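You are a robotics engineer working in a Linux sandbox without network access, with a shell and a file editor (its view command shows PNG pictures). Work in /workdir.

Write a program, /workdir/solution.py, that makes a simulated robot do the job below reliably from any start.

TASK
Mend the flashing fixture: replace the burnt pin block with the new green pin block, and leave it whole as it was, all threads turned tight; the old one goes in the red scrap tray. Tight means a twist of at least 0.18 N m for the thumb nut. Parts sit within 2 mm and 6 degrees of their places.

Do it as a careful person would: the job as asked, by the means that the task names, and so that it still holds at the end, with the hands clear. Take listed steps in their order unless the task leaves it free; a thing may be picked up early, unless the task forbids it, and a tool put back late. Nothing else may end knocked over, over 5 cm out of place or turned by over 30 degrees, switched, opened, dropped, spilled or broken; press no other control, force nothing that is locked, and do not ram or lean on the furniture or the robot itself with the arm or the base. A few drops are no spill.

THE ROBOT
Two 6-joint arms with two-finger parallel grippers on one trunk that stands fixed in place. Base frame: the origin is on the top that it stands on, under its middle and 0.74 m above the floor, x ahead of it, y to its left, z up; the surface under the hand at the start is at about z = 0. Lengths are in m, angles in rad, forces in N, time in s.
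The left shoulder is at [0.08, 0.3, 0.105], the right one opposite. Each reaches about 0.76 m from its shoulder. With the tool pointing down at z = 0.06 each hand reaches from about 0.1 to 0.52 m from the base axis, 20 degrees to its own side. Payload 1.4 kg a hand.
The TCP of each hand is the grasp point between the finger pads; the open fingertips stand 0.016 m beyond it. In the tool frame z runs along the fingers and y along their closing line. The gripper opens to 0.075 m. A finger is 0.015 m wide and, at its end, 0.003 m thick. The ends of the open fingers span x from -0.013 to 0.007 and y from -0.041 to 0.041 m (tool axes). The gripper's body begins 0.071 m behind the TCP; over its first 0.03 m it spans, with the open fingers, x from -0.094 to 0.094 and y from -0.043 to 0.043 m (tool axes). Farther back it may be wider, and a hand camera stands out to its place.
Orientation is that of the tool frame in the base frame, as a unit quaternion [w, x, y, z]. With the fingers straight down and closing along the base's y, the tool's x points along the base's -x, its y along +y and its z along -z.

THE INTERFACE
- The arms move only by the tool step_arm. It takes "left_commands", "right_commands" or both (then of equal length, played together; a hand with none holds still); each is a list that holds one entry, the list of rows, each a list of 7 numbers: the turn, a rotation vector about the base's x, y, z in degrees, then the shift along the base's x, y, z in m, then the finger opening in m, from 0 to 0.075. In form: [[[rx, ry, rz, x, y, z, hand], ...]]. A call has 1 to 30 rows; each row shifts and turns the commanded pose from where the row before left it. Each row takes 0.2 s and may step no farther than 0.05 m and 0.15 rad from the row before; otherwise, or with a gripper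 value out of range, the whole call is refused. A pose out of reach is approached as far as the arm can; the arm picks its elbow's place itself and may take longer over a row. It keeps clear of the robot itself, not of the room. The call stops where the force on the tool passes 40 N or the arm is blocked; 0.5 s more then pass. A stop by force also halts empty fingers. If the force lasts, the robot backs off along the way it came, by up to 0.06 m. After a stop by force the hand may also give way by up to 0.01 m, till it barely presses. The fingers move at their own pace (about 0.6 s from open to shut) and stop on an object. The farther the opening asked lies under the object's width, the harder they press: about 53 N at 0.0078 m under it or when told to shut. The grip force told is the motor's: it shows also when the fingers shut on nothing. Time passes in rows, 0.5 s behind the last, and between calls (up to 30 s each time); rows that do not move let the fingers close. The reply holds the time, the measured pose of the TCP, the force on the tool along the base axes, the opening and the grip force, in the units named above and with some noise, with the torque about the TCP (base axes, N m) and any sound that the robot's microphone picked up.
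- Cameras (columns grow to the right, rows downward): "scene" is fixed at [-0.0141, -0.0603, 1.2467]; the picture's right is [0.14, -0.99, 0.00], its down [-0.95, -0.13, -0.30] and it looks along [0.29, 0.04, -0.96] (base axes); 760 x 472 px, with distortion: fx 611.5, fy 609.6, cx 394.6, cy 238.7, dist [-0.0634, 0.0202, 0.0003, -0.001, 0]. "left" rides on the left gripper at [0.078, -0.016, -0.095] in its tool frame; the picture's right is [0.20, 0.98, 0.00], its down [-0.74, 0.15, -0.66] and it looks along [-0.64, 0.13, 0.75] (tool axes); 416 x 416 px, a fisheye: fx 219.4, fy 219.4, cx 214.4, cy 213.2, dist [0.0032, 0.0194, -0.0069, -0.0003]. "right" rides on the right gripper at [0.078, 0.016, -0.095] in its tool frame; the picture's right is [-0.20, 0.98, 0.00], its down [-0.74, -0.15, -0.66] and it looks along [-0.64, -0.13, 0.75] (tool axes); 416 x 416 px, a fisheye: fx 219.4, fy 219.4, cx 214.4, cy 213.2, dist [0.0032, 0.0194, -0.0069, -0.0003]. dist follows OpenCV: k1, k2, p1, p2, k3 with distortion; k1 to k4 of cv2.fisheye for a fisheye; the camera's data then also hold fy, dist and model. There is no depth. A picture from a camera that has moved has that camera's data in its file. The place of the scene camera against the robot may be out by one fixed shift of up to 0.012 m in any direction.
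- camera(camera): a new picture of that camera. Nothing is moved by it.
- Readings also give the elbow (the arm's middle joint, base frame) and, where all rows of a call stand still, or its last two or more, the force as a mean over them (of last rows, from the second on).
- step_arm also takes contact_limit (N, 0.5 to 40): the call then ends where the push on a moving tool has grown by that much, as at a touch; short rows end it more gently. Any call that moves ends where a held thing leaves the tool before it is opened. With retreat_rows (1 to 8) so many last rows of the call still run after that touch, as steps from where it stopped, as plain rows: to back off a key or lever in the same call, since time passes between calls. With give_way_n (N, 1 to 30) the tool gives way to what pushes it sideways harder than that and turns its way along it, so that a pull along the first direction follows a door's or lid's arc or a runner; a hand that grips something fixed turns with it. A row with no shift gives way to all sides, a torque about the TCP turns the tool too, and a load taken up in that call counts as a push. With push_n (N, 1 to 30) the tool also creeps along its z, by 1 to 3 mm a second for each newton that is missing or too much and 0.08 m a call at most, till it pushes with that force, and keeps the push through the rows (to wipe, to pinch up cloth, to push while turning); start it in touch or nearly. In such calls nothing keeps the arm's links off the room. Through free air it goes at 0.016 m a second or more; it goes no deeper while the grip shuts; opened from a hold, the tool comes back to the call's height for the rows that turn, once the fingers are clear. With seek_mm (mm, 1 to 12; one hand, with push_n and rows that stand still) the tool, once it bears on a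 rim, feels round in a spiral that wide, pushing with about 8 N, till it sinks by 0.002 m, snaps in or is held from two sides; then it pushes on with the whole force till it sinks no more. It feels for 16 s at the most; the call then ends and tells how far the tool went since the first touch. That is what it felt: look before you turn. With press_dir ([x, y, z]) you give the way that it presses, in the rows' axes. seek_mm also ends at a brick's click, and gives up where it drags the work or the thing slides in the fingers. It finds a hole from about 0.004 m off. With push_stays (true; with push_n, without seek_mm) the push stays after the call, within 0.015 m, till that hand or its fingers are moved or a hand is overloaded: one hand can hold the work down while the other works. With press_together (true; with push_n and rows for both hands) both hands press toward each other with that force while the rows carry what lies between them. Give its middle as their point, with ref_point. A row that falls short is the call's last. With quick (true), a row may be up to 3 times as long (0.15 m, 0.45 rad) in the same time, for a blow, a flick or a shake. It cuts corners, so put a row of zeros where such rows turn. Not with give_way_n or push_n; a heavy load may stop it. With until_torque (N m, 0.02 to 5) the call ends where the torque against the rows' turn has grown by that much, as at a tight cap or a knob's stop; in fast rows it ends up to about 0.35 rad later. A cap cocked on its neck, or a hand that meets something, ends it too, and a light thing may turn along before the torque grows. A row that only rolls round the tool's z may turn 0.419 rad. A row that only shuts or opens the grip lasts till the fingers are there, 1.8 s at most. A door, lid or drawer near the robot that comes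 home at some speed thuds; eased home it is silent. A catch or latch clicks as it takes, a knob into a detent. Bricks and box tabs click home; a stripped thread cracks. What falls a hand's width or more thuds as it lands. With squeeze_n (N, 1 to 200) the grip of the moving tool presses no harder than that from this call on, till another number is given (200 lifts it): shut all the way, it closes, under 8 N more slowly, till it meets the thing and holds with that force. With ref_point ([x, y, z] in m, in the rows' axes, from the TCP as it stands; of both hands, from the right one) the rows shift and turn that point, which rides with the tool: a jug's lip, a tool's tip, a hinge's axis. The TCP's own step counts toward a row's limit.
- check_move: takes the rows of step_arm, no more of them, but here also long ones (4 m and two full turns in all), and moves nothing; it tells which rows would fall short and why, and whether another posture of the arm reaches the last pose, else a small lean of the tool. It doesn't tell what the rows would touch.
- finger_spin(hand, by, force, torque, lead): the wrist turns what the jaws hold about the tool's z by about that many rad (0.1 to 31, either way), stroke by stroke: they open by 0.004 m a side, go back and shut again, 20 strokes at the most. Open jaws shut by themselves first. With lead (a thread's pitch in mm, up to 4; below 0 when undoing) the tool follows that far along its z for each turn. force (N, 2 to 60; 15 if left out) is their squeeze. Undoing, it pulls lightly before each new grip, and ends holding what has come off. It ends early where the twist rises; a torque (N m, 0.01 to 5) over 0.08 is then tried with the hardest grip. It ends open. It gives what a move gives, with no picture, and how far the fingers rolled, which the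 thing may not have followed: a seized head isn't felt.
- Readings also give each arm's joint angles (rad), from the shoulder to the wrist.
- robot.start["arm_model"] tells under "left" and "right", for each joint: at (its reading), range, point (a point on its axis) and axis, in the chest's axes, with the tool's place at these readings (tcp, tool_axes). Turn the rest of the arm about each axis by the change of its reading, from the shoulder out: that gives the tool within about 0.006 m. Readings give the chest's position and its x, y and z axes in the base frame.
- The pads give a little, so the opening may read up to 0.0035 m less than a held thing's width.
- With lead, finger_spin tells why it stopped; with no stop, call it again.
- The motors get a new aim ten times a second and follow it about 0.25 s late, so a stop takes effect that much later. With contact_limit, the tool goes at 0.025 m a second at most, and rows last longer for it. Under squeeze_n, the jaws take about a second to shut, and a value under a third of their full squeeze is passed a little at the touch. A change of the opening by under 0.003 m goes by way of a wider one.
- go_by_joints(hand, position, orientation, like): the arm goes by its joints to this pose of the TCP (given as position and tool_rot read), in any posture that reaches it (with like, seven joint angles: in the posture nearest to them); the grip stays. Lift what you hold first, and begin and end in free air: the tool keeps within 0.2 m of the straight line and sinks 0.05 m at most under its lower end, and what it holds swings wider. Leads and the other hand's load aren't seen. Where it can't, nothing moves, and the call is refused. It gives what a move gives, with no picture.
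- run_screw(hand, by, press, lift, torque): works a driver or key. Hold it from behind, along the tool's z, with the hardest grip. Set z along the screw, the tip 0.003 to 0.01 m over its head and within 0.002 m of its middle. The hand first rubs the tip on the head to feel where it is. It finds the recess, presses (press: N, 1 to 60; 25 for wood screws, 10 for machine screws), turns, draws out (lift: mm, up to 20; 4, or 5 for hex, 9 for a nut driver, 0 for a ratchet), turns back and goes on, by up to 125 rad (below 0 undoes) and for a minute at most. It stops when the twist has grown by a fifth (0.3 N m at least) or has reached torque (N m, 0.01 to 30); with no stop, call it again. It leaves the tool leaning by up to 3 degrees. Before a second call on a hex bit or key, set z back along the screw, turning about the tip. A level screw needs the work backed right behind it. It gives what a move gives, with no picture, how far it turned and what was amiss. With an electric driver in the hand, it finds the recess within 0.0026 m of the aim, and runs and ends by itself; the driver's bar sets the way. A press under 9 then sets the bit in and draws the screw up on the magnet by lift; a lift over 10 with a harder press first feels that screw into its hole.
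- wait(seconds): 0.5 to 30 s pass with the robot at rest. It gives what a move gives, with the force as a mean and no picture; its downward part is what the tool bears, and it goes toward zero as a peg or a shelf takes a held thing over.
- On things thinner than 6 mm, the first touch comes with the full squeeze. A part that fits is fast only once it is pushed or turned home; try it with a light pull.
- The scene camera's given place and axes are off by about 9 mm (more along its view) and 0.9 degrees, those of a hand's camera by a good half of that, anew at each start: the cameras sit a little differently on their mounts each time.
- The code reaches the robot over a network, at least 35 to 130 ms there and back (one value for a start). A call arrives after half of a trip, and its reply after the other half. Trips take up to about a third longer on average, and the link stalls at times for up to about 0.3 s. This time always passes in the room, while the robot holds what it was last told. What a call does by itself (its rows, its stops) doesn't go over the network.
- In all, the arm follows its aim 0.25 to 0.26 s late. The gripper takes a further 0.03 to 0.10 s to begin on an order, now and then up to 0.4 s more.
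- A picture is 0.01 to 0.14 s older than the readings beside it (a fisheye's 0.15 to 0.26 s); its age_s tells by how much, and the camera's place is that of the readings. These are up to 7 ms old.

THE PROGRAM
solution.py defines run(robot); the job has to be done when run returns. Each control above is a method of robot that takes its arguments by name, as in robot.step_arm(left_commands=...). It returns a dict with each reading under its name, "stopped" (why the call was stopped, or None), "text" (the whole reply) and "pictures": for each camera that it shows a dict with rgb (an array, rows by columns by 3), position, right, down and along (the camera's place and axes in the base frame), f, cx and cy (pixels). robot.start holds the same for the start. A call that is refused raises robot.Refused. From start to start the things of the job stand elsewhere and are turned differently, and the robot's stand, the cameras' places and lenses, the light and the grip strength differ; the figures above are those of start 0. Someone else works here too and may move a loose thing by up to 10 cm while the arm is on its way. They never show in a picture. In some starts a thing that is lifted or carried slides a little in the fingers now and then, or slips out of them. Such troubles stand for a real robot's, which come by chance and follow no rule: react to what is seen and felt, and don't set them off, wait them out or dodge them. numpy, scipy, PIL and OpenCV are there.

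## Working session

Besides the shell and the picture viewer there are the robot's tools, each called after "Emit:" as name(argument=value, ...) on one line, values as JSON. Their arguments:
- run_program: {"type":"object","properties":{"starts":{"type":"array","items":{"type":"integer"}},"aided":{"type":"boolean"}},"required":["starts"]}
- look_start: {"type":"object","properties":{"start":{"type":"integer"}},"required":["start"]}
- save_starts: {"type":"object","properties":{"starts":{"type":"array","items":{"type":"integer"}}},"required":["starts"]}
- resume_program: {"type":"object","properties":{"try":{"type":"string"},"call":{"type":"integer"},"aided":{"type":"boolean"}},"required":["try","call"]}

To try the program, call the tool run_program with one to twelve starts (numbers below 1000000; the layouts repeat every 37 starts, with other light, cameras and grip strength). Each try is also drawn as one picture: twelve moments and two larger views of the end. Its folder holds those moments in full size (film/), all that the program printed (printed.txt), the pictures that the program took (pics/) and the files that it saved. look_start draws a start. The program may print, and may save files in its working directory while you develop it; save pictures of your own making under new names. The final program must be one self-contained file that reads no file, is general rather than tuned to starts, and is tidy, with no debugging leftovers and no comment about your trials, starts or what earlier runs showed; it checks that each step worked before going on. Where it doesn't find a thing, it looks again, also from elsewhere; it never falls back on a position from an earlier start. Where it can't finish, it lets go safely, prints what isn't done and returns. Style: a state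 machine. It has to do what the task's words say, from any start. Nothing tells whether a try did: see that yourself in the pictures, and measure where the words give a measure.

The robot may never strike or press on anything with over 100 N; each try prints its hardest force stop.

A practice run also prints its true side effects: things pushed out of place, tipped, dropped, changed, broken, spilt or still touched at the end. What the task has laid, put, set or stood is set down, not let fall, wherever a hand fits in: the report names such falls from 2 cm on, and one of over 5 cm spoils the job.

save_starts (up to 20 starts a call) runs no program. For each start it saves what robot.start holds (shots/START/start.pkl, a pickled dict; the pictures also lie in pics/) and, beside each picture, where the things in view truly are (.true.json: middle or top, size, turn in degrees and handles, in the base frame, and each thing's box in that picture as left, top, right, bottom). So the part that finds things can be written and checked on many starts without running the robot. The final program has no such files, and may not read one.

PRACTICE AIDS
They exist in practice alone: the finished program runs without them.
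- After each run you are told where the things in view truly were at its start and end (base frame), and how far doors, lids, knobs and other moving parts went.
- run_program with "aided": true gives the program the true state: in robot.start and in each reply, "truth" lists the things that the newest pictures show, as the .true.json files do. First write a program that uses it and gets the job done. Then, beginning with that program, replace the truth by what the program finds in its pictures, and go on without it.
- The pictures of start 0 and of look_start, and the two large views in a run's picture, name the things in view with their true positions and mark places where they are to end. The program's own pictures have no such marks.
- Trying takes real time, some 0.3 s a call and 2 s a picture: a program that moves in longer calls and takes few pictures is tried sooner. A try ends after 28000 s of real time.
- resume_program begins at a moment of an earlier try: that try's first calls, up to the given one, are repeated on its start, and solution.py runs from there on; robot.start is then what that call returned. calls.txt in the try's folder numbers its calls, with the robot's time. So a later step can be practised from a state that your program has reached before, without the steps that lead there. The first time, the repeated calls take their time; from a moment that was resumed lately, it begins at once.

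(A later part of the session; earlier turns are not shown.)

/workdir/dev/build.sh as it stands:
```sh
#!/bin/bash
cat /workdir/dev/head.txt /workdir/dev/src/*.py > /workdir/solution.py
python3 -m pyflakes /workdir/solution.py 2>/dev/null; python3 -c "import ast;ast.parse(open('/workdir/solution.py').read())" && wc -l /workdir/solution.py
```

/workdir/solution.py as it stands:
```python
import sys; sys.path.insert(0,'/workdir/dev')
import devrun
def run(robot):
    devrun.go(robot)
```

Emit:
run_program(starts=[126,127,128,129,130,131,132,133,134,135,136,137], aided=true)

```text
start 126: the program ran to its end; ended at 1337 s after 668 calls; force stops 0; side effects: none; picture: runs/046_start126/film.png
truly, at the start (base frame, m): green pin block middle [0.334, 0.152, 0.009], turned -129.0 degrees; nest plate middle [0.35, -0.01, 0.037], turned -90.0 degrees; reference board middle [0.35, -0.01, 0.041], turned -90.0 degrees; red bridge middle [0.35, -0.01, 0.05], turned -90.0 degrees; thumb nut middle [0.35, 0.046, 0.066], turned -90.0 degrees; thumb nut middle [0.35, -0.066, 0.066], turned -90.0 degrees; burnt pin block middle [0.35, -0.01, 0.027], turned -90.0 degrees; red scrap tray top [0.374, -0.182, 0.004], turned -89.0 degrees; white plug middle [0.401, 0.291, 0.005], turned -90.0 degrees; white plug middle [0.401, 0.245, 0.005], turned -90.0 degrees; blue plug middle [0.398, 0.345, 0.005], turned -90.0 degrees; blue plug middle [0.397, 0.391, 0.005], turned -90.0 degrees; red scrap tray middle [0.374, -0.182, 0.014], turned -89.0 degrees; white lead middle [0.279, 0.268, 0.002]; blue lead middle [0.279, 0.368, 0.002]; red plug middle [0.398, 0.445, 0.005], turned -90.0 degrees
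truly, at the end (base frame, m): green pin block middle [0.35, -0.01, 0.027], turned -90.0 degrees; nest plate middle [0.35, -0.01, 0.037], turned -90.0 degrees; reference board middle [0.35, -0.009, 0.041], turned -90.0 degrees; red bridge middle [0.35, -0.01, 0.05], turned -90.0 degrees; thumb nut middle [0.35, 0.046, 0.066], turned -34.0 degrees; thumb nut middle [0.35, -0.066, 0.066], turned 52.0 degrees; burnt pin block middle [0.378, -0.182, 0.013], turned 1.0 degrees; red scrap tray top [0.374, -0.182, 0.004], turned -89.0 degrees; white plug middle [0.401, 0.291, 0.005], turned -90.0 degrees; blue plug middle [0.398, 0.345, 0.005], turned -90.0 degrees; white plug middle [0.401, 0.245, 0.005], turned -90.0 degrees; blue plug middle [0.397, 0.391, 0.005], turned -90.0 degrees; red scrap tray middle [0.374, -0.182, 0.014], turned -89.0 degrees; white lead middle [0.279, 0.268, 0.002]; blue lead middle [0.279, 0.368, 0.002]; docked watch head middle [0.519, 0.42, 0.051], turned -20.0 degrees
grasp, nest plate: it slipped out of the fingers
park, nest plate: it slipped out of the fingers
Done: the green pin block is fitted, both nuts are tight and the burnt block is in the tra

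start 127: the program ran to its end; ended at 1294 s after 644 calls; force stops 0; side effects: none; picture: runs/046_start127/film.png
truly, at the start (base frame, m): green pin block middle [0.308, 0.113, 0.009], turned 103.0 degrees; nest plate middle [0.3, -0.06, 0.037], turned -90.0 degrees; reference board middle [0.3, -0.06, 0.041], turned -90.0 degrees; red bridge middle [0.3, -0.06, 0.05], turned -90.0 degrees; thumb nut middle [0.3, -0.004, 0.066], turned -90.0 degrees; thumb nut middle [0.3, -0.116, 0.066], turned -90.0 degrees; red scrap tray top [0.29, -0.233, 0.004], turned -91.0 degrees; docked watch head middle [0.469, 0.37, 0.051], turned -20.0 degrees; blue plug middle [0.348, 0.295, 0.005], turned -90.0 degrees; blue plug middle [0.347, 0.341, 0.005], turned -90.0 degrees; white plug middle [0.351, 0.241, 0.005], turned -90.0 degrees; white plug middle [0.351, 0.195, 0.005], turned -90.0 degrees; red plug middle [0.348, 0.395, 0.005], turned -90.0 degrees; red scrap tray middle [0.29, -0.233, 0.014], turned -91.0 degrees; docked watch head middle [0.469, 0.462, 0.051], turned -20.0 degrees; red plug middle [0.347, 0.441, 0.005], turned -90.0 degrees
truly, at the end (base frame, m): green pin block middle [0.3, -0.06, 0.027], turned -90.0 degrees; nest plate middle [0.3, -0.06, 0.037], turned -90.0 degrees; reference board middle [0.301, -0.06, 0.041], turned -89.0 degrees; red bridge middle [0.3, -0.06, 0.05], turned -90.0 degrees; thumb nut middle [0.3, -0.004, 0.066], turned 176.0 degrees; thumb nut middle [0.3, -0.116, 0.066], turned 65.0 degrees; burnt pin block middle [0.292, -0.228, 0.013], turned -91.0 degrees; red scrap tray top [0.29, -0.233, 0.004], turned -91.0 degrees; docked watch head middle [0.469, 0.37, 0.051], turned -20.0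 degrees; blue plug middle [0.348, 0.295, 0.005], turned -90.0 degrees; blue plug middle [0.347, 0.341, 0.005], turned -90.0 degrees; white plug middle [0.351, 0.241, 0.005], turned -90.0 degrees; red scrap tray middle [0.29, -0.233, 0.014], turned -91.0 degrees; red plug middle [0.348, 0.395, 0.005], turned -90.0 degrees; docked watch head middle [0.469, 0.462, 0.051], turned -20.0 degrees; red plug middle [0.347, 0.441, 0.005], turned -90.0 degrees
seat, left thumb nut: it slipped out of the fingers
Done: the green pin block is fitted, both nuts are tight and the burnt block is in the tra

start 128: the program ran to its end; ended at 1094 s after 571 calls; force stops 0; side effects: none; picture: runs/046_start128/film.png
truly, at the start (base frame, m): green pin block middle [0.173, 0.227, 0.009], turned 19.0 degrees; nest plate middle [0.3, 0.04, 0.037], turned -90.0 degrees; reference board middle [0.3, 0.04, 0.041], turned -90.0 degrees; red bridge middle [0.3, 0.04, 0.05], turned -90.0 degrees; thumb nut middle [0.3, 0.096, 0.066], turned -90.0 degrees; thumb nut middle [0.3, -0.016, 0.066], turned -90.0 degrees; burnt pin block middle [0.3, 0.04, 0.027], turned -90.0 degrees; red scrap tray top [0.321, -0.166, 0.004], turned -120.0 degrees; white plug middle [0.351, 0.295, 0.005], turned -90.0 degrees; white plug middle [0.351, 0.341, 0.005], turned -90.0 degrees; blue plug middle [0.348, 0.395, 0.005], turned -90.0 degrees; blue plug middle [0.347, 0.441, 0.005], turned -90.0 degrees; red scrap tray middle [0.321, -0.166, 0.014], turned -120.0 degrees; docked watch head middle [0.469, 0.47, 0.051], turned -20.0 degrees; white lead middle [0.229, 0.318, 0.002]; red plug middle [0.348, 0.495, 0.005], turned -90.0 degrees
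truly, at the end (base frame, m): green pin block middle [0.3, 0.04, 0.027], turned -90.0 degrees; nest plate middle [0.3, 0.04, 0.037], turned -90.0 degrees; reference board middle [0.301, 0.04, 0.041], turned -90.0 degrees; red bridge middle [0.3, 0.04, 0.05], turned -90.0 degrees; thumb nut middle [0.3, 0.096, 0.066], turned -98.0 degrees; thumb nut middle [0.3, -0.016, 0.066], turned 163.0 degrees; burnt pin block middle [0.321, -0.165, 0.013], turned -121.0 degrees; red scrap tray top [0.321, -0.166, 0.004], turned -120.0 degrees; white plug middle [0.351, 0.341, 0.005], turned -90.0 degrees; white plug middle [0.351, 0.295, 0.005], turned -90.0 degrees; blue plug middle [0.348, 0.395, 0.005], turned -90.0 degrees; blue plug middle [0.347, 0.441, 0.005], turned -90.0 degrees; red scrap tray middle [0.321, -0.166, 0.014], turned -120.0 degrees; white lead middle [0.229, 0.318, 0.002]; docked watch head middle [0.469, 0.47, 0.051], turned -20.0 degrees; blue lead middle [0.229, 0.418, 0.002]
Done: the green pin block is fitted, both nuts are tight and the burnt block is in the tra

start 129: the program ran to its end; ended at 1138 s after 585 calls; force stops 0; side effects: none; picture: runs/046_start129/film.png
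truly, at the start (base frame, m): green pin block middle [0.372, 0.149, 0.009], turned 109.0 degrees; nest plate middle [0.35, -0.01, 0.037], turned -90.0 degrees; reference board middle [0.35, -0.01, 0.041], turned -90.0 degrees; red bridge middle [0.35, -0.01, 0.05], turned -90.0 degrees; thumb nut middle [0.35, 0.046, 0.066], turned -90.0 degrees; thumb nut middle [0.35, -0.066, 0.066], turned -90.0 degrees; burnt pin block middle [0.35, -0.01, 0.027], turned -90.0 degrees; red scrap tray top [0.41, -0.192, 0.004], turned -74.0 degrees; white plug middle [0.401, 0.291, 0.005], turned -90.0 degrees; blue plug middle [0.398, 0.345, 0.005], turned -90.0 degrees; white plug middle [0.401, 0.245, 0.005], turned -90.0 degrees; blue plug middle [0.397, 0.391, 0.005], turned -90.0 degrees; red scrap tray middle [0.41, -0.192, 0.014], turned -74.0 degrees; white lead middle [0.279, 0.268, 0.002]; blue lead middle [0.279, 0.368, 0.002]; docked watch head middle [0.519, 0.42, 0.051], turned -20.0 degrees
truly, at the end (base frame, m): green pin block middle [0.35, -0.01, 0.027], turned -90.0 degrees; nest plate middle [0.35, -0.01, 0.037], turned -90.0 degrees; reference board middle [0.35, -0.009, 0.041], turned -89.0 degrees; red bridge middle [0.35, -0.01, 0.05], turned -90.0 degrees; thumb nut middle [0.35, 0.046, 0.066], turned -116.0 degrees; thumb nut middle [0.35, -0.066, 0.066], turned 45.0 degrees; burnt pin block middle [0.412, -0.19, 0.013], turned -164.0 degrees; red scrap tray top [0.41, -0.192, 0.004], turned -74.0 degrees; white plug middle [0.401, 0.291, 0.005], turned -90.0 degrees; white plug middle [0.401, 0.245, 0.005], turned -90.0 degrees; blue plug middle [0.398, 0.345, 0.005], turned -90.0 degrees; red scrap tray middle [0.41, -0.192, 0.014], turned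 -74.0 degrees; white lead middle [0.279, 0.268, 0.002]; docked watch head middle [0.519, 0.42, 0.051], turned -20.0 degrees; blue lead middle [0.279, 0.368, 0.002]; red lead middle [0.279, 0.468, 0.002]
Done: the green pin block is fitted, both nuts are tight and the burnt block is in the tra

start 130: the program ran to its end; ended at 1070 s after 546 calls; force stops 0; side effects: none; picture: runs/046_start130/film.png
truly, at the start (base frame, m): green pin block middle [0.154, 0.09, 0.009], turned -65.0 degrees; nest plate middle [0.3, 0.04, 0.037], turned -90.0 degrees; reference board middle [0.3, 0.04, 0.041], turned -90.0 degrees; red bridge middle [0.3, 0.04, 0.05], turned -90.0 degrees; thumb nut middle [0.3, 0.096, 0.066], turned -90.0 degrees; thumb nut middle [0.3, -0.016, 0.066], turned -90.0 degrees; burnt pin block middle [0.3, 0.04, 0.027], turned -90.0 degrees; red scrap tray top [0.312, -0.167, 0.004], turned -90.0 degrees; white plug middle [0.351, 0.295, 0.005], turned -90.0 degrees; white plug middle [0.351, 0.341, 0.005], turned -90.0 degrees; blue plug middle [0.348, 0.395, 0.005], turned -90.0 degrees; red scrap tray middle [0.312, -0.167, 0.014], turned -90.0 degrees; blue plug middle [0.347, 0.441, 0.005], turned -90.0 degrees; docked watch head middle [0.469, 0.47, 0.051], turned -20.0 degrees; white lead middle [0.229, 0.318, 0.002]; red plug middle [0.348, 0.495, 0.005], turned -90.0 degrees
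truly, at the end (base frame, m): green pin block middle [0.3, 0.04, 0.027], turned -90.0 degrees; nest plate middle [0.3, 0.04, 0.037], turned -90.0 degrees; reference board middle [0.3, 0.039, 0.041], turned -88.0 degrees; red bridge middle [0.3, 0.04, 0.05], turned -90.0 degrees; thumb nut middle [0.3, 0.096, 0.066], turned -37.0 degrees; thumb nut middle [0.3, -0.016, 0.066], turned 170.0 degrees; burnt pin block middle [0.316, -0.167, 0.013], turned -1.0 degrees; red scrap tray top [0.312, -0.167, 0.004], turned -90.0 degrees; white plug middle [0.351, 0.295, 0.005], turned -90.0 degrees; white plug middle [0.351, 0.341, 0.005], turned -90.0 degrees; blue plug middle [0.348, 0.395, 0.005], turned -90.0 degrees; blue plug middle [0.347, 0.441, 0.005], turned -90.0 degrees; red scrap tray middle [0.312, -0.167, 0.014], turned -90.0 degrees; docked watch head middle [0.469, 0.47, 0.051], turned -20.0 degrees; white lead middle [0.229, 0.318, 0.002]; red plug middle [0.348, 0.495, 0.005], turned -90.0 degrees
Done: the green pin block is fitted, both nuts are tight and the burnt block is in the tra

start 131: the program ran to its end; ended at 1226 s after 628 calls; force stops 0; side effects: none; picture: runs/046_start131/film.png
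truly, at the start (base frame, m): green pin block middle [0.358, 0.212, 0.009], turned -161.0 degrees; nest plate middle [0.35, 0.04, 0.037], turned -90.0 degrees; reference board middle [0.35, 0.04, 0.041], turned -90.0 degrees; red bridge middle [0.35, 0.04, 0.05], turned -90.0 degrees; thumb nut middle [0.35, 0.096, 0.066], turned -90.0 degrees; thumb nut middle [0.35, -0.016, 0.066], turned -90.0 degrees; red scrap tray top [0.436, -0.168, 0.004], turned -118.0 degrees; white plug middle [0.401, 0.295, 0.005], turned -90.0 degrees; white plug middle [0.401, 0.341, 0.005], turned -90.0 degrees; blue plug middle [0.398, 0.395, 0.005], turned -90.0 degrees; white lead middle [0.279, 0.318, 0.002]; red scrap tray middle [0.436, -0.168, 0.014], turned -118.0 degrees; blue plug middle [0.397, 0.441, 0.005], turned -90.0 degrees; blue lead middle [0.279, 0.418, 0.002]; docked watch head middle [0.519, 0.47, 0.051], turned -20.0 degrees; red plug middle [0.398, 0.495, 0.005], turned -90.0 degrees
truly, at the end (base frame, m): nest plate middle [0.35, 0.039, 0.037], turned -90.0 degrees; reference board middle [0.351, 0.039, 0.041], turned -89.0 degrees; red bridge middle [0.35, 0.04, 0.05], turned -90.0 degrees; thumb nut middle [0.35, 0.096, 0.066], turned -156.0 degrees; thumb nut middle [0.35, -0.016, 0.066], turned -156.0 degrees; burnt pin block middle [0.441, -0.169, 0.013], turned -28.0 degrees; red scrap tray top [0.436, -0.168, 0.004], turned -118.0 degrees; white plug middle [0.401, 0.295, 0.005], turned -90.0 degrees; white plug middle [0.401, 0.341, 0.005], turned -90.0 degrees; blue plug middle [0.398, 0.395, 0.005], turned -90.0 degrees; white lead middle [0.279, 0.318, 0.002]; red scrap tray middle [0.436, -0.168, 0.014], turned -118.0 degrees; blue plug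 middle [0.397, 0.441, 0.005], turned -90.0 degrees; blue lead middle [0.279, 0.418, 0.002]; docked watch head middle [0.519, 0.47, 0.051], turned -20.0 degrees; red plug middle [0.398, 0.495, 0.005], turned -90.0 degrees
Done: the green pin block is fitted, both nuts are tight and the burnt block is in the tra

start 132: the program ran to its end; ended at 1222 s after 624 calls; force stops 0; side effects: none; picture: runs/046_start132/film.png
truly, at the start (base frame, m): green pin block middle [0.42, -0.108, 0.009], turned 40.0 degrees; nest plate middle [0.3, -0.01, 0.037], turned -90.0 degrees; reference board middle [0.3, -0.01, 0.041], turned -90.0 degrees; red bridge middle [0.3, -0.01, 0.05], turned -90.0 degrees; thumb nut middle [0.3, 0.046, 0.066], turned -90.0 degrees; thumb nut middle [0.3, -0.066, 0.066], turned -90.0 degrees; burnt pin block middle [0.3, -0.01, 0.027], turned -90.0 degrees; red scrap tray top [0.345, -0.241, 0.004], turned -90.0 degrees; white plug middle [0.351, 0.291, 0.005], turned -90.0 degrees; blue plug middle [0.348, 0.345, 0.005], turned -90.0 degrees; white plug middle [0.351, 0.245, 0.005], turned -90.0 degrees; red scrap tray middle [0.345, -0.241, 0.014], turned -90.0 degrees; docked watch head middle [0.469, 0.42, 0.051], turned -20.0 degrees; blue plug middle [0.347, 0.391, 0.005], turned -90.0 degrees; red plug middle [0.348, 0.445, 0.005], turned -90.0 degrees; white lead middle [0.229, 0.268, 0.002]
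truly, at the end (base frame, m): green pin block middle [0.3, -0.01, 0.027], turned -90.0 degrees; nest plate middle [0.3, -0.01, 0.037], turned -90.0 degrees; reference board middle [0.3, -0.009, 0.041], turned -89.0 degrees; red bridge middle [0.3, -0.01, 0.05], turned -90.0 degrees; thumb nut middle [0.3, 0.046, 0.066], turned -104.0 degrees; thumb nut middle [0.3, -0.066, 0.066], turned 90.0 degrees; burnt pin block middle [0.348, -0.243, 0.013], turned -1.0 degrees; red scrap tray top [0.345, -0.241, 0.004], turned -90.0 degrees; white plug middle [0.351, 0.291, 0.005], turned -90.0 degrees; red scrap tray middle [0.345, -0.241, 0.014], turned -90.0 degrees; white plug middle [0.351, 0.245, 0.005], turned -90.0 degrees; docked watch head middle [0.469, 0.42, 0.051], turned -20.0 degrees; white lead middle [0.229, 0.268, 0.002]; blue lead middle [0.229, 0.368, 0.002]; fixture leaflet middle [0.603, -0.108, 0.133], turned -95.0 degrees; red lead middle [0.229, 0.468, 0.002]
park, reference board: it slipped out of the fingers
Done: the green pin block is fitted, both nuts are tight and the burnt block is in the tra

start 133: the program ran to its end; ended at 1301 s after 681 calls; force stops 0; side effects: none; picture: runs/046_start133/film.png
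truly, at the start (base frame, m): green pin block middle [0.361, 0.174, 0.009], turned 103.0 degrees; nest plate middle [0.3, 0.04, 0.037], turned -90.0 degrees; reference board middle [0.3, 0.04, 0.041], turned -90.0 degrees; red bridge middle [0.3, 0.04, 0.05], turned -90.0 degrees; thumb nut middle [0.3, 0.096, 0.066], turned -90.0 degrees; thumb nut middle [0.3, -0.016, 0.066], turned -90.0 degrees; red scrap tray top [0.288, -0.173, 0.004], turned -86.0 degrees; white plug middle [0.351, 0.295, 0.005], turned -90.0 degrees; white plug middle [0.351, 0.341, 0.005], turned -90.0 degrees; blue plug middle [0.348, 0.395, 0.005], turned -90.0 degrees; blue plug middle [0.347, 0.441, 0.005], turned -90.0 degrees; docked watch head middle [0.469, 0.47, 0.051], turned -20.0 degrees; red scrap tray middle [0.288, -0.173, 0.014], turned -86.0 degrees; white lead middle [0.229, 0.318, 0.002]; red plug middle [0.348, 0.495, 0.005], turned -90.0 degrees; blue lead middle [0.229, 0.418, 0.002]
truly, at the end (base frame, m): green pin block middle [0.3, 0.04, 0.027], turned -90.0 degrees; nest plate middle [0.3, 0.04, 0.037], turned -90.0 degrees; reference board middle [0.299, 0.039, 0.041], turned -90.0 degrees; red bridge middle [0.3, 0.04, 0.05], turned -90.0 degrees; thumb nut middle [0.3, 0.096, 0.066], turned -100.0 degrees; thumb nut middle [0.3, -0.016, 0.066], turned -99.0 degrees; burnt pin block middle [0.291, -0.171, 0.013], turned 4.0 degrees; red scrap tray top [0.288, -0.173, 0.004], turned -86.0 degrees; white plug middle [0.351, 0.295, 0.005], turned -90.0 degrees; white plug middle [0.351, 0.341, 0.005], turned -90.0 degrees; blue plug middle [0.348, 0.395, 0.005], turned -90.0 degrees; blue plug middle [0.347, 0.441, 0.005], turned -90.0 degrees; red scrap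 tray middle [0.288, -0.173, 0.014], turned -86.0 degrees; docked watch head middle [0.469, 0.47, 0.051], turned -20.0 degrees; white lead middle [0.229, 0.318, 0.002]; red plug middle [0.348, 0.495, 0.005], turned -90.0 degrees
seat, red bridge: it slipped out of the fingers
seat, right thumb nut: it slipped out of the fingers
Done: the green pin block is fitted, both nuts are tight and the burnt block is in the tra

start 134: the program ran to its end; ended at 1203 s after 608 calls; force stops 0; side effects: none; picture: runs/046_start134/film.png
truly, at the start (base frame, m): green pin block middle [0.385, 0.045, 0.009], turned 153.0 degrees; nest plate middle [0.3, 0.04, 0.037], turned -90.0 degrees; reference board middle [0.3, 0.04, 0.041], turned -90.0 degrees; red bridge middle [0.3, 0.04, 0.05], turned -90.0 degrees; thumb nut middle [0.3, 0.096, 0.066], turned -90.0 degrees; thumb nut middle [0.3, -0.016, 0.066], turned -90.0 degrees; burnt pin block middle [0.3, 0.04, 0.027], turned -90.0 degrees; red scrap tray top [0.287, -0.167, 0.004], turned -121.0 degrees; white plug middle [0.351, 0.295, 0.005], turned -90.0 degrees; white plug middle [0.351, 0.341, 0.005], turned -90.0 degrees; blue plug middle [0.348, 0.395, 0.005], turned -90.0 degrees; blue plug middle [0.347, 0.441, 0.005], turned -90.0 degrees; docked watch head middle [0.469, 0.47, 0.051], turned -20.0 degrees; red scrap tray middle [0.287, -0.167, 0.014], turned -121.0 degrees; white lead middle [0.229, 0.318, 0.002]; red plug middle [0.348, 0.495, 0.005], turned -90.0 degrees
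truly, at the end (base frame, m): green pin block middle [0.3, 0.04, 0.027], turned -90.0 degrees; nest plate middle [0.3, 0.04, 0.037], turned -90.0 degrees; reference board middle [0.3, 0.041, 0.041], turned -89.0 degrees; red bridge middle [0.3, 0.04, 0.05], turned -90.0 degrees; thumb nut middle [0.3, 0.096, 0.066], turned 86.0 degrees; thumb nut middle [0.3, -0.016, 0.066], turned 46.0 degrees; burnt pin block middle [0.291, -0.167, 0.013], turned -122.0 degrees; red scrap tray top [0.287, -0.167, 0.004], turned -121.0 degrees; white plug middle [0.351, 0.295, 0.005], turned -90.0 degrees; white plug middle [0.351, 0.341, 0.005], turned -90.0 degrees; red scrap tray middle [0.287, -0.167, 0.014], turned -121.0 degrees; white lead middle [0.229, 0.318, 0.002]; blue lead middle [0.229, 0.418, 0.002]; fixture leaflet middle [0.559, -0.055, 0.133], turned -80.0 degrees; red lead middle [0.229, 0.518, 0.002]; wiring chart middle [0.637, 0.568, 0.144], turned -90.0 degrees
Done: the green pin block is fitted, both nuts are tight and the burnt block is in the tra

start 135: the program ran to its end; ended at 1210 s after 619 calls; force stops 0; side effects: none; picture: runs/046_start135/film.png
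truly, at the start (base frame, m): green pin block middle [0.26, -0.153, 0.009], turned 73.0 degrees; nest plate middle [0.35, -0.06, 0.037], turned -90.0 degrees; reference board middle [0.35, -0.06, 0.041], turned -90.0 degrees; red bridge middle [0.35, -0.06, 0.05], turned -90.0 degrees; thumb nut middle [0.35, -0.004, 0.066], turned -90.0 degrees; thumb nut middle [0.35, -0.116, 0.066], turned -90.0 degrees; red scrap tray top [0.375, -0.287, 0.004], turned -81.0 degrees; blue plug middle [0.398, 0.295, 0.005], turned -90.0 degrees; blue plug middle [0.397, 0.341, 0.005], turned -90.0 degrees; red scrap tray middle [0.375, -0.287, 0.014], turned -81.0 degrees; white plug middle [0.401, 0.241, 0.005], turned -90.0 degrees; red plug middle [0.398, 0.395, 0.005], turned -90.0 degrees; white plug middle [0.401, 0.195, 0.005], turned -90.0 degrees; docked watch head middle [0.519, 0.37, 0.051], turned -20.0 degrees; blue lead middle [0.279, 0.318, 0.002]; red plug middle [0.397, 0.441, 0.005], turned -90.0 degrees
truly, at the end (base frame, m): nest plate middle [0.35, -0.059, 0.037], turned -90.0 degrees; reference board middle [0.351, -0.059, 0.041], turned -89.0 degrees; red bridge middle [0.35, -0.06, 0.05], turned -90.0 degrees; thumb nut middle [0.35, -0.004, 0.066], turned -60.0 degrees; thumb nut middle [0.35, -0.116, 0.066], turned -177.0 degrees; burnt pin block middle [0.374, -0.29, 0.013], turned 98.0 degrees; red scrap tray top [0.375, -0.287, 0.004], turned -81.0 degrees; red scrap tray middle [0.375, -0.287, 0.014], turned -81.0 degrees; white plug middle [0.401, 0.195, 0.005], turned -90.0 degrees; blue lead middle [0.279, 0.318, 0.002]; white lead middle [0.279, 0.218, 0.002]; red lead middle [0.279, 0.418, 0.002]; fixture leaflet middle [0.65, -0.124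, 0.133], turned -85.0 degrees; wiring chart middle [0.687, 0.468, 0.144], turned -90.0 degrees
Done: the green pin block is fitted, both nuts are tight and the burnt block is in the tra

start 136: the program ran to its end; ended at 1327 s after 668 calls; force stops 0; side effects: none; picture: runs/046_start136/film.png
truly, at the start (base frame, m): green pin block middle [0.349, 0.192, 0.009], turned -41.0 degrees; nest plate middle [0.3, 0.04, 0.037], turned -90.0 degrees; reference board middle [0.3, 0.04, 0.041], turned -90.0 degrees; red bridge middle [0.3, 0.04, 0.05], turned -90.0 degrees; thumb nut middle [0.3, 0.096, 0.066], turned -90.0 degrees; thumb nut middle [0.3, -0.016, 0.066], turned -90.0 degrees; red scrap tray top [0.302, -0.142, 0.004], turned -74.0 degrees; white plug middle [0.351, 0.295, 0.005], turned -90.0 degrees; white plug middle [0.351, 0.341, 0.005], turned -90.0 degrees; blue plug middle [0.348, 0.395, 0.005], turned -90.0 degrees; blue plug middle [0.347, 0.441, 0.005], turned -90.0 degrees; docked watch head middle [0.469, 0.47, 0.051], turned -20.0 degrees; white lead middle [0.229, 0.318, 0.002]; red scrap tray middle [0.302, -0.142, 0.014], turned -74.0 degrees; red plug middle [0.348, 0.495, 0.005], turned -90.0 degrees; blue lead middle [0.229, 0.418, 0.002]
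truly, at the end (base frame, m): green pin block middle [0.3, 0.04, 0.027], turned -90.0 degrees; nest plate middle [0.3, 0.04, 0.037], turned -90.0 degrees; reference board middle [0.3, 0.039, 0.041], turned -90.0 degrees; red bridge middle [0.3, 0.04, 0.05], turned -90.0 degrees; thumb nut middle [0.3, 0.096, 0.066], turned -122.0 degrees; thumb nut middle [0.3, -0.016, 0.066], turned 44.0 degrees; burnt pin block middle [0.304, -0.142, 0.013], turned 15.0 degrees; red scrap tray top [0.302, -0.142, 0.004], turned -74.0 degrees; white plug middle [0.351, 0.295, 0.005], turned -90.0 degrees; white plug middle [0.351, 0.341, 0.005], turned -90.0 degrees; blue plug middle [0.348, 0.395, 0.005], turned -90.0 degrees; blue plug middle [0.347, 0.441, 0.005], turned -90.0 degrees; docked watch head middle [0.469, 0.47, 0.051], turned -20.0 degrees; white lead middle [0.229, 0.318, 0.002]; red scrap tray middle [0.302, -0.142, 0.014], turned -74.0 degrees; red plug middle [0.348, 0.495, 0.005], turned -90.0 degrees
Done: the green pin block is fitted, both nuts are tight and the burnt block is in the tra

start 137: the program ran to its end; ended at 1108 s after 576 calls; force stops 0; side effects: none; picture: runs/046_start137/film.png
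truly, at the start (base frame, m): green pin block middle [0.389, 0.223, 0.009], turned -6.0 degrees; nest plate middle [0.35, 0.04, 0.037], turned -90.0 degrees; reference board middle [0.35, 0.04, 0.041], turned -90.0 degrees; red bridge middle [0.35, 0.04, 0.05], turned -90.0 degrees; thumb nut middle [0.35, 0.096, 0.066], turned -90.0 degrees; thumb nut middle [0.35, -0.016, 0.066], turned -90.0 degrees; burnt pin block middle [0.35, 0.04, 0.027], turned -90.0 degrees; red scrap tray top [0.352, -0.157, 0.004], turned -124.0 degrees; white plug middle [0.401, 0.295, 0.005], turned -90.0 degrees; white plug middle [0.401, 0.341, 0.005], turned -90.0 degrees; blue plug middle [0.398, 0.395, 0.005], turned -90.0 degrees; white lead middle [0.279, 0.318, 0.002]; blue plug middle [0.397, 0.441, 0.005], turned -90.0 degrees; red scrap tray middle [0.352, -0.157, 0.014], turned -124.0 degrees; blue lead middle [0.279, 0.418, 0.002]; docked watch head middle [0.519, 0.47, 0.051], turned -20.0 degrees
truly, at the end (base frame, m): green pin block middle [0.35, 0.04, 0.027], turned -90.0 degrees; nest plate middle [0.35, 0.04, 0.037], turned -90.0 degrees; reference board middle [0.351, 0.04, 0.041], turned -89.0 degrees; red bridge middle [0.35, 0.04, 0.05], turned -90.0 degrees; thumb nut middle [0.35, 0.096, 0.066], turned -62.0 degrees; thumb nut middle [0.35, -0.016, 0.066], turned -164.0 degrees; burnt pin block middle [0.358, -0.158, 0.013], turned -124.0 degrees; red scrap tray top [0.352, -0.157, 0.004], turned -124.0 degrees; white plug middle [0.401, 0.295, 0.005], turned -90.0 degrees; white plug middle [0.401, 0.341, 0.005], turned -90.0 degrees; blue plug middle [0.398, 0.395, 0.005], turned -90.0 degrees; white lead middle [0.279, 0.318, 0.002]; blue plug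 middle [0.397, 0.441, 0.005], turned -90.0 degrees; red scrap tray middle [0.352, -0.157, 0.014], turned -124.0 degrees; blue lead middle [0.279, 0.418, 0.002]; red plug middle [0.398, 0.495, 0.005], turned -90.0 degrees
Done: the green pin block is fitted, both nuts are tight and the burnt block is in the tra
```

```bash
cd /workdir; for s in 126 127 132 133; do echo == $s; grep -B1 -A9 "slipped" runs/046_start$s/trace.txt | grep -v "^    " | cut -c1-140; done; for s in $(seq 126 137); do echo -n "$s: "; grep -v "^ " runs/046_start$s/trace.txt | awk '{print $2}' | sort | uniq -c | awk '{printf "%s:%s ",$2,$1}' | cut -c1-200; echo; done
```

```text
== 126
[223] pick r nest plate 493s/26s [351.0, -10.0, 37.0] y-90.0 t0
grasp, nest plate: it slipped out of the fingers
[236] grasp r nest plate 499s/8s [350.0, -10.0, 37.0] y-90.0 t0
[238] recover r nest plate 502s/4s [350.0, -10.0, 37.0] y-90.0 t0
[240] check r nest plate 502s/2s [350.0, -10.0, 37.0] y-90.0 t0
[243] pick l nest plate 523s/20s [350.0, -10.0, 37.0] y-90.0 t0
[253] grasp l nest plate 529s/11s [352.0, -13.0, 78.0] y-90.0 t1
park, nest plate: it slipped out of the fingers
[256] park l nest plate 534s/5s [240.0, -8.0, 3.0] y-92.0 t0
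[257] recover l nest plate 536s/3s [240.0, -8.0, 3.0] y-92.0 t0
[259] check l nest plate 536s/2s [240.0, -8.0, 3.0] y-92.0 t0
[262] pick r burnt pin block 564s/25s [350.0, -10.0, 27.0] y-90.0 t0
[274] grasp r burnt pin block 580s/17s [352.0, -8.0, 37.0] y-90.0 t0
[283] discard r burnt pin block 598s/29s [378.0, -182.0, 13.0] y1.0 t0
[293] check r burnt pin block 598s/3s [378.0, -182.0, 13.0] y1.0 t0
[296] pick l green pin block 627s/27s [334.0, 152.0, 9.0] y-129.0 t0
== 127
[463] grasp l left thumb nut 888s/9s [363.0, 57.0, 13.0] y-83.0 t1 [238.0, 48.0, 7.0] y-58.0 t0
seat, left thumb nut: it slipped out of the fingers
[466] seat l left thumb nut 890s/4s [370.0, 52.0, 7.0] y-72.0 t0 [238.0, 48.0, 7.0] y-58.0 t0
[467] recover l left thumb nut 893s/3s [370.0, 52.0, 7.0] y-72.0 t0 [238.0, 48.0, 7.0] y-58.0 t0
[469] check l left thumb nut 893s/2s [370.0, 52.0, 7.0] y-72.0 t0 [238.0, 48.0, 7.0] y-58.0 t0
[471] pick l left thumb nut 916s/31s [370.0, 52.0, 7.0] y-72.0 t0 [238.0, 48.0, 7.0] y-58.0 t0
[484] grasp l left thumb nut 920s/9s [371.0, 51.0, 14.0] y-71.0 t1 [238.0, 48.0, 7.0] y-58.0 t0
[487] seat l left thumb nut 935s/32s [300.0, -4.0, 72.0] y-53.0 t0 [238.0, 48.0, 7.0] y-58.0 t0
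[497] verify l left thumb nut 936s/5s [300.0, -4.0, 72.0] y-52.0 t0 [238.0, 48.0, 7.0] y-58.0 t0
== 132
[188] grasp r reference board 413s/7s [302.0, -8.0, 50.0] y-89.0 t1
park, reference board: it slipped out of the fingers
[191] park r reference board 418s/6s [338.0, -145.0, 4.0] y-117.0 t0
[192] recover r reference board 421s/3s [338.0, -145.0, 4.0] y-117.0 t0
[194] check r reference board 421s/2s [338.0, -145.0, 4.0] y-117.0 t0
[196] pick r nest plate 436s/19s [301.0, -10.0, 37.0] y-90.0 t0
[206] grasp r nest plate 441s/10s [301.0, -9.0, 70.0] y-90.0 t0
[209] park r nest plate 454s/19s [204.0, -2.0, 3.0] y-89.0 t0
[217] check r nest plate 454s/2s [204.0, -2.0, 3.0] y-89.0 t0
[219] pick r burnt pin block 481s/29s [300.0, -10.0, 27.0] y-90.0 t0
== 133
[389] grasp l red bridge 726s/9s [263.0, 192.0, 19.0] y-150.0 t0
seat, red bridge: it slipped out of the fingers
[392] seat l red bridge 728s/3s [274.0, 182.0, 10.0] y-147.0 t0
[393] recover l red bridge 730s/2s [274.0, 182.0, 10.0] y-147.0 t0
[394] check l red bridge 730s/4s [274.0, 182.0, 10.0] y-147.0 t0
[396] pick l red bridge 748s/18s [274.0, 182.0, 10.0] y-147.0 t0
[407] grasp l red bridge 752s/8s [276.0, 180.0, 19.0] y-147.0 t0
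[410] seat l red bridge 777s/42s [300.0, 40.0, 50.0] y-90.0 t0
[426] verify l red bridge 779s/3s [300.0, 40.0, 50.0] y-90.0 t0
--
[556] grasp l right thumb nut 1048s/6s [300.0, 96.0, 66.0] y-100.0 t0 [151.0, 134.0, 17.0] y52.0 t1
seat, right thumb nut: it slipped out of the fingers
[559] seat l right thumb nut 1052s/5s [300.0, 96.0, 66.0] y-100.0 t0 [211.0, 74.0, 7.0] y36.0 t0
[560] recover l right thumb nut 1055s/3s [300.0, 96.0, 66.0] y-100.0 t0 [211.0, 74.0, 7.0] y36.0 t0
[562] check l right thumb nut 1055s/2s [300.0, 96.0, 66.0] y-100.0 t0 [211.0, 74.0, 7.0] y36.0 t0
[564] pick l right thumb nut 1071s/21s [300.0, 96.0, 66.0] y-100.0 t0 [211.0, 74.0, 7.0] y36.0 t0
[574] grasp l right thumb nut 1075s/6s [300.0, 96.0, 66.0] y-100.0 t0 [212.0, 73.0, 16.0] y36.0 t1
[577] seat l right thumb nut 1094s/32s [300.0, 96.0, 66.0] y-100.0 t0 [300.0, -16.0, 72.0] y28.0 t0
[590] verify l right thumb nut 1096s/3s [300.0, 96.0, 66.0] y-100.0 t0 [300.0, -16.0, 72.0] y28.0 t0
126: allot:1 begin:1 check:7 discard:1 finish:1 grasp:11 inspect:1 nest:2 park:5 pick:11 recover:2 screw:2 seat:6 survey:1 the:1 tighten:2 unscrew:4 verify:6 

127: allot:1 begin:1 check:8 discard:1 finish:1 grasp:12 inspect:1 left:1 park:6 pick:13 recover:1 screw:2 seat:7 survey:1 the:1 tighten:2 unscrew:2 verify:6 

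128: allot:1 begin:1 check:6 discard:1 finish:1 grasp:10 inspect:1 park:5 pick:11 screw:2 seat:6 survey:1 the:1 tighten:2 unscrew:2 verify:6 

129: allot:1 begin:1 check:7 discard:1 finish:1 grasp:11 inspect:1 park:6 pick:12 screw:2 seat:6 survey:1 the:1 tighten:2 unscrew:4 verify:6 

130: allot:1 begin:1 check:6 discard:1 finish:1 grasp:10 inspect:1 park:5 pick:10 screw:2 seat:6 survey:1 the:1 tighten:2 unscrew:3 verify:6 

131: allot:1 begin:1 check:6 discard:1 finish:1 grasp:10 inspect:1 park:5 pick:11 screw:2 seat:6 survey:1 the:1 tighten:2 unscrew:3 verify:6 

132: allot:1 begin:1 check:6 discard:1 finish:1 grasp:10 inspect:1 park:5 pick:11 recover:1 reference:1 screw:2 seat:6 survey:1 the:1 tighten:2 unscrew:2 verify:6 

133: allot:1 begin:1 check:8 discard:1 finish:1 grasp:12 inspect:1 park:5 pick:13 recover:2 red:1 right:1 screw:2 seat:8 survey:1 the:1 tighten:2 unscrew:3 verify:6 

134: allot:1 begin:1 check:6 discard:1 finish:1 grasp:10 inspect:1 park:5 pick:11 screw:2 seat:6 survey:1 the:1 tighten:2 unscrew:2 verify:6 

135: allot:1 begin:1 check:6 discard:1 finish:1 grasp:10 inspect:1 park:5 pick:11 screw:2 seat:6 survey:1 the:1 tighten:2 unscrew:3 verify:6 

136: allot:1 begin:1 check:6 discard:1 finish:1 grasp:10 inspect:1 park:5 pick:11 screw:2 seat:6 survey:1 the:1 tighten:2 unscrew:2 verify:6 

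137: allot:1 begin:1 check:6 discard:1 finish:1 grasp:10 inspect:1 park:5 pick:11 screw:2 seat:6 survey:1 the:1 tighten:2 unscrew:3 verify:6 
```

```bash
cd /workdir; bash dev/build.sh; awk 'length>120{print FILENAME": "FNR": "length}' solution.py; python3 -m pyflakes solution.py; grep -n -i "truth\|open(\|pickle\|start [0-9]\|trial\|debug" solution.py | grep -v "arm.open\|self.open\|def open"; cp solution.py dev/solution_v2.py; cp -r dev/src dev/src_bak10
```

```text
1993 /workdir/solution.py
7:The arms' readings lie millimetres and degrees from the truth, so each hand finds its place by
python3.13: No module named pyflakes
```

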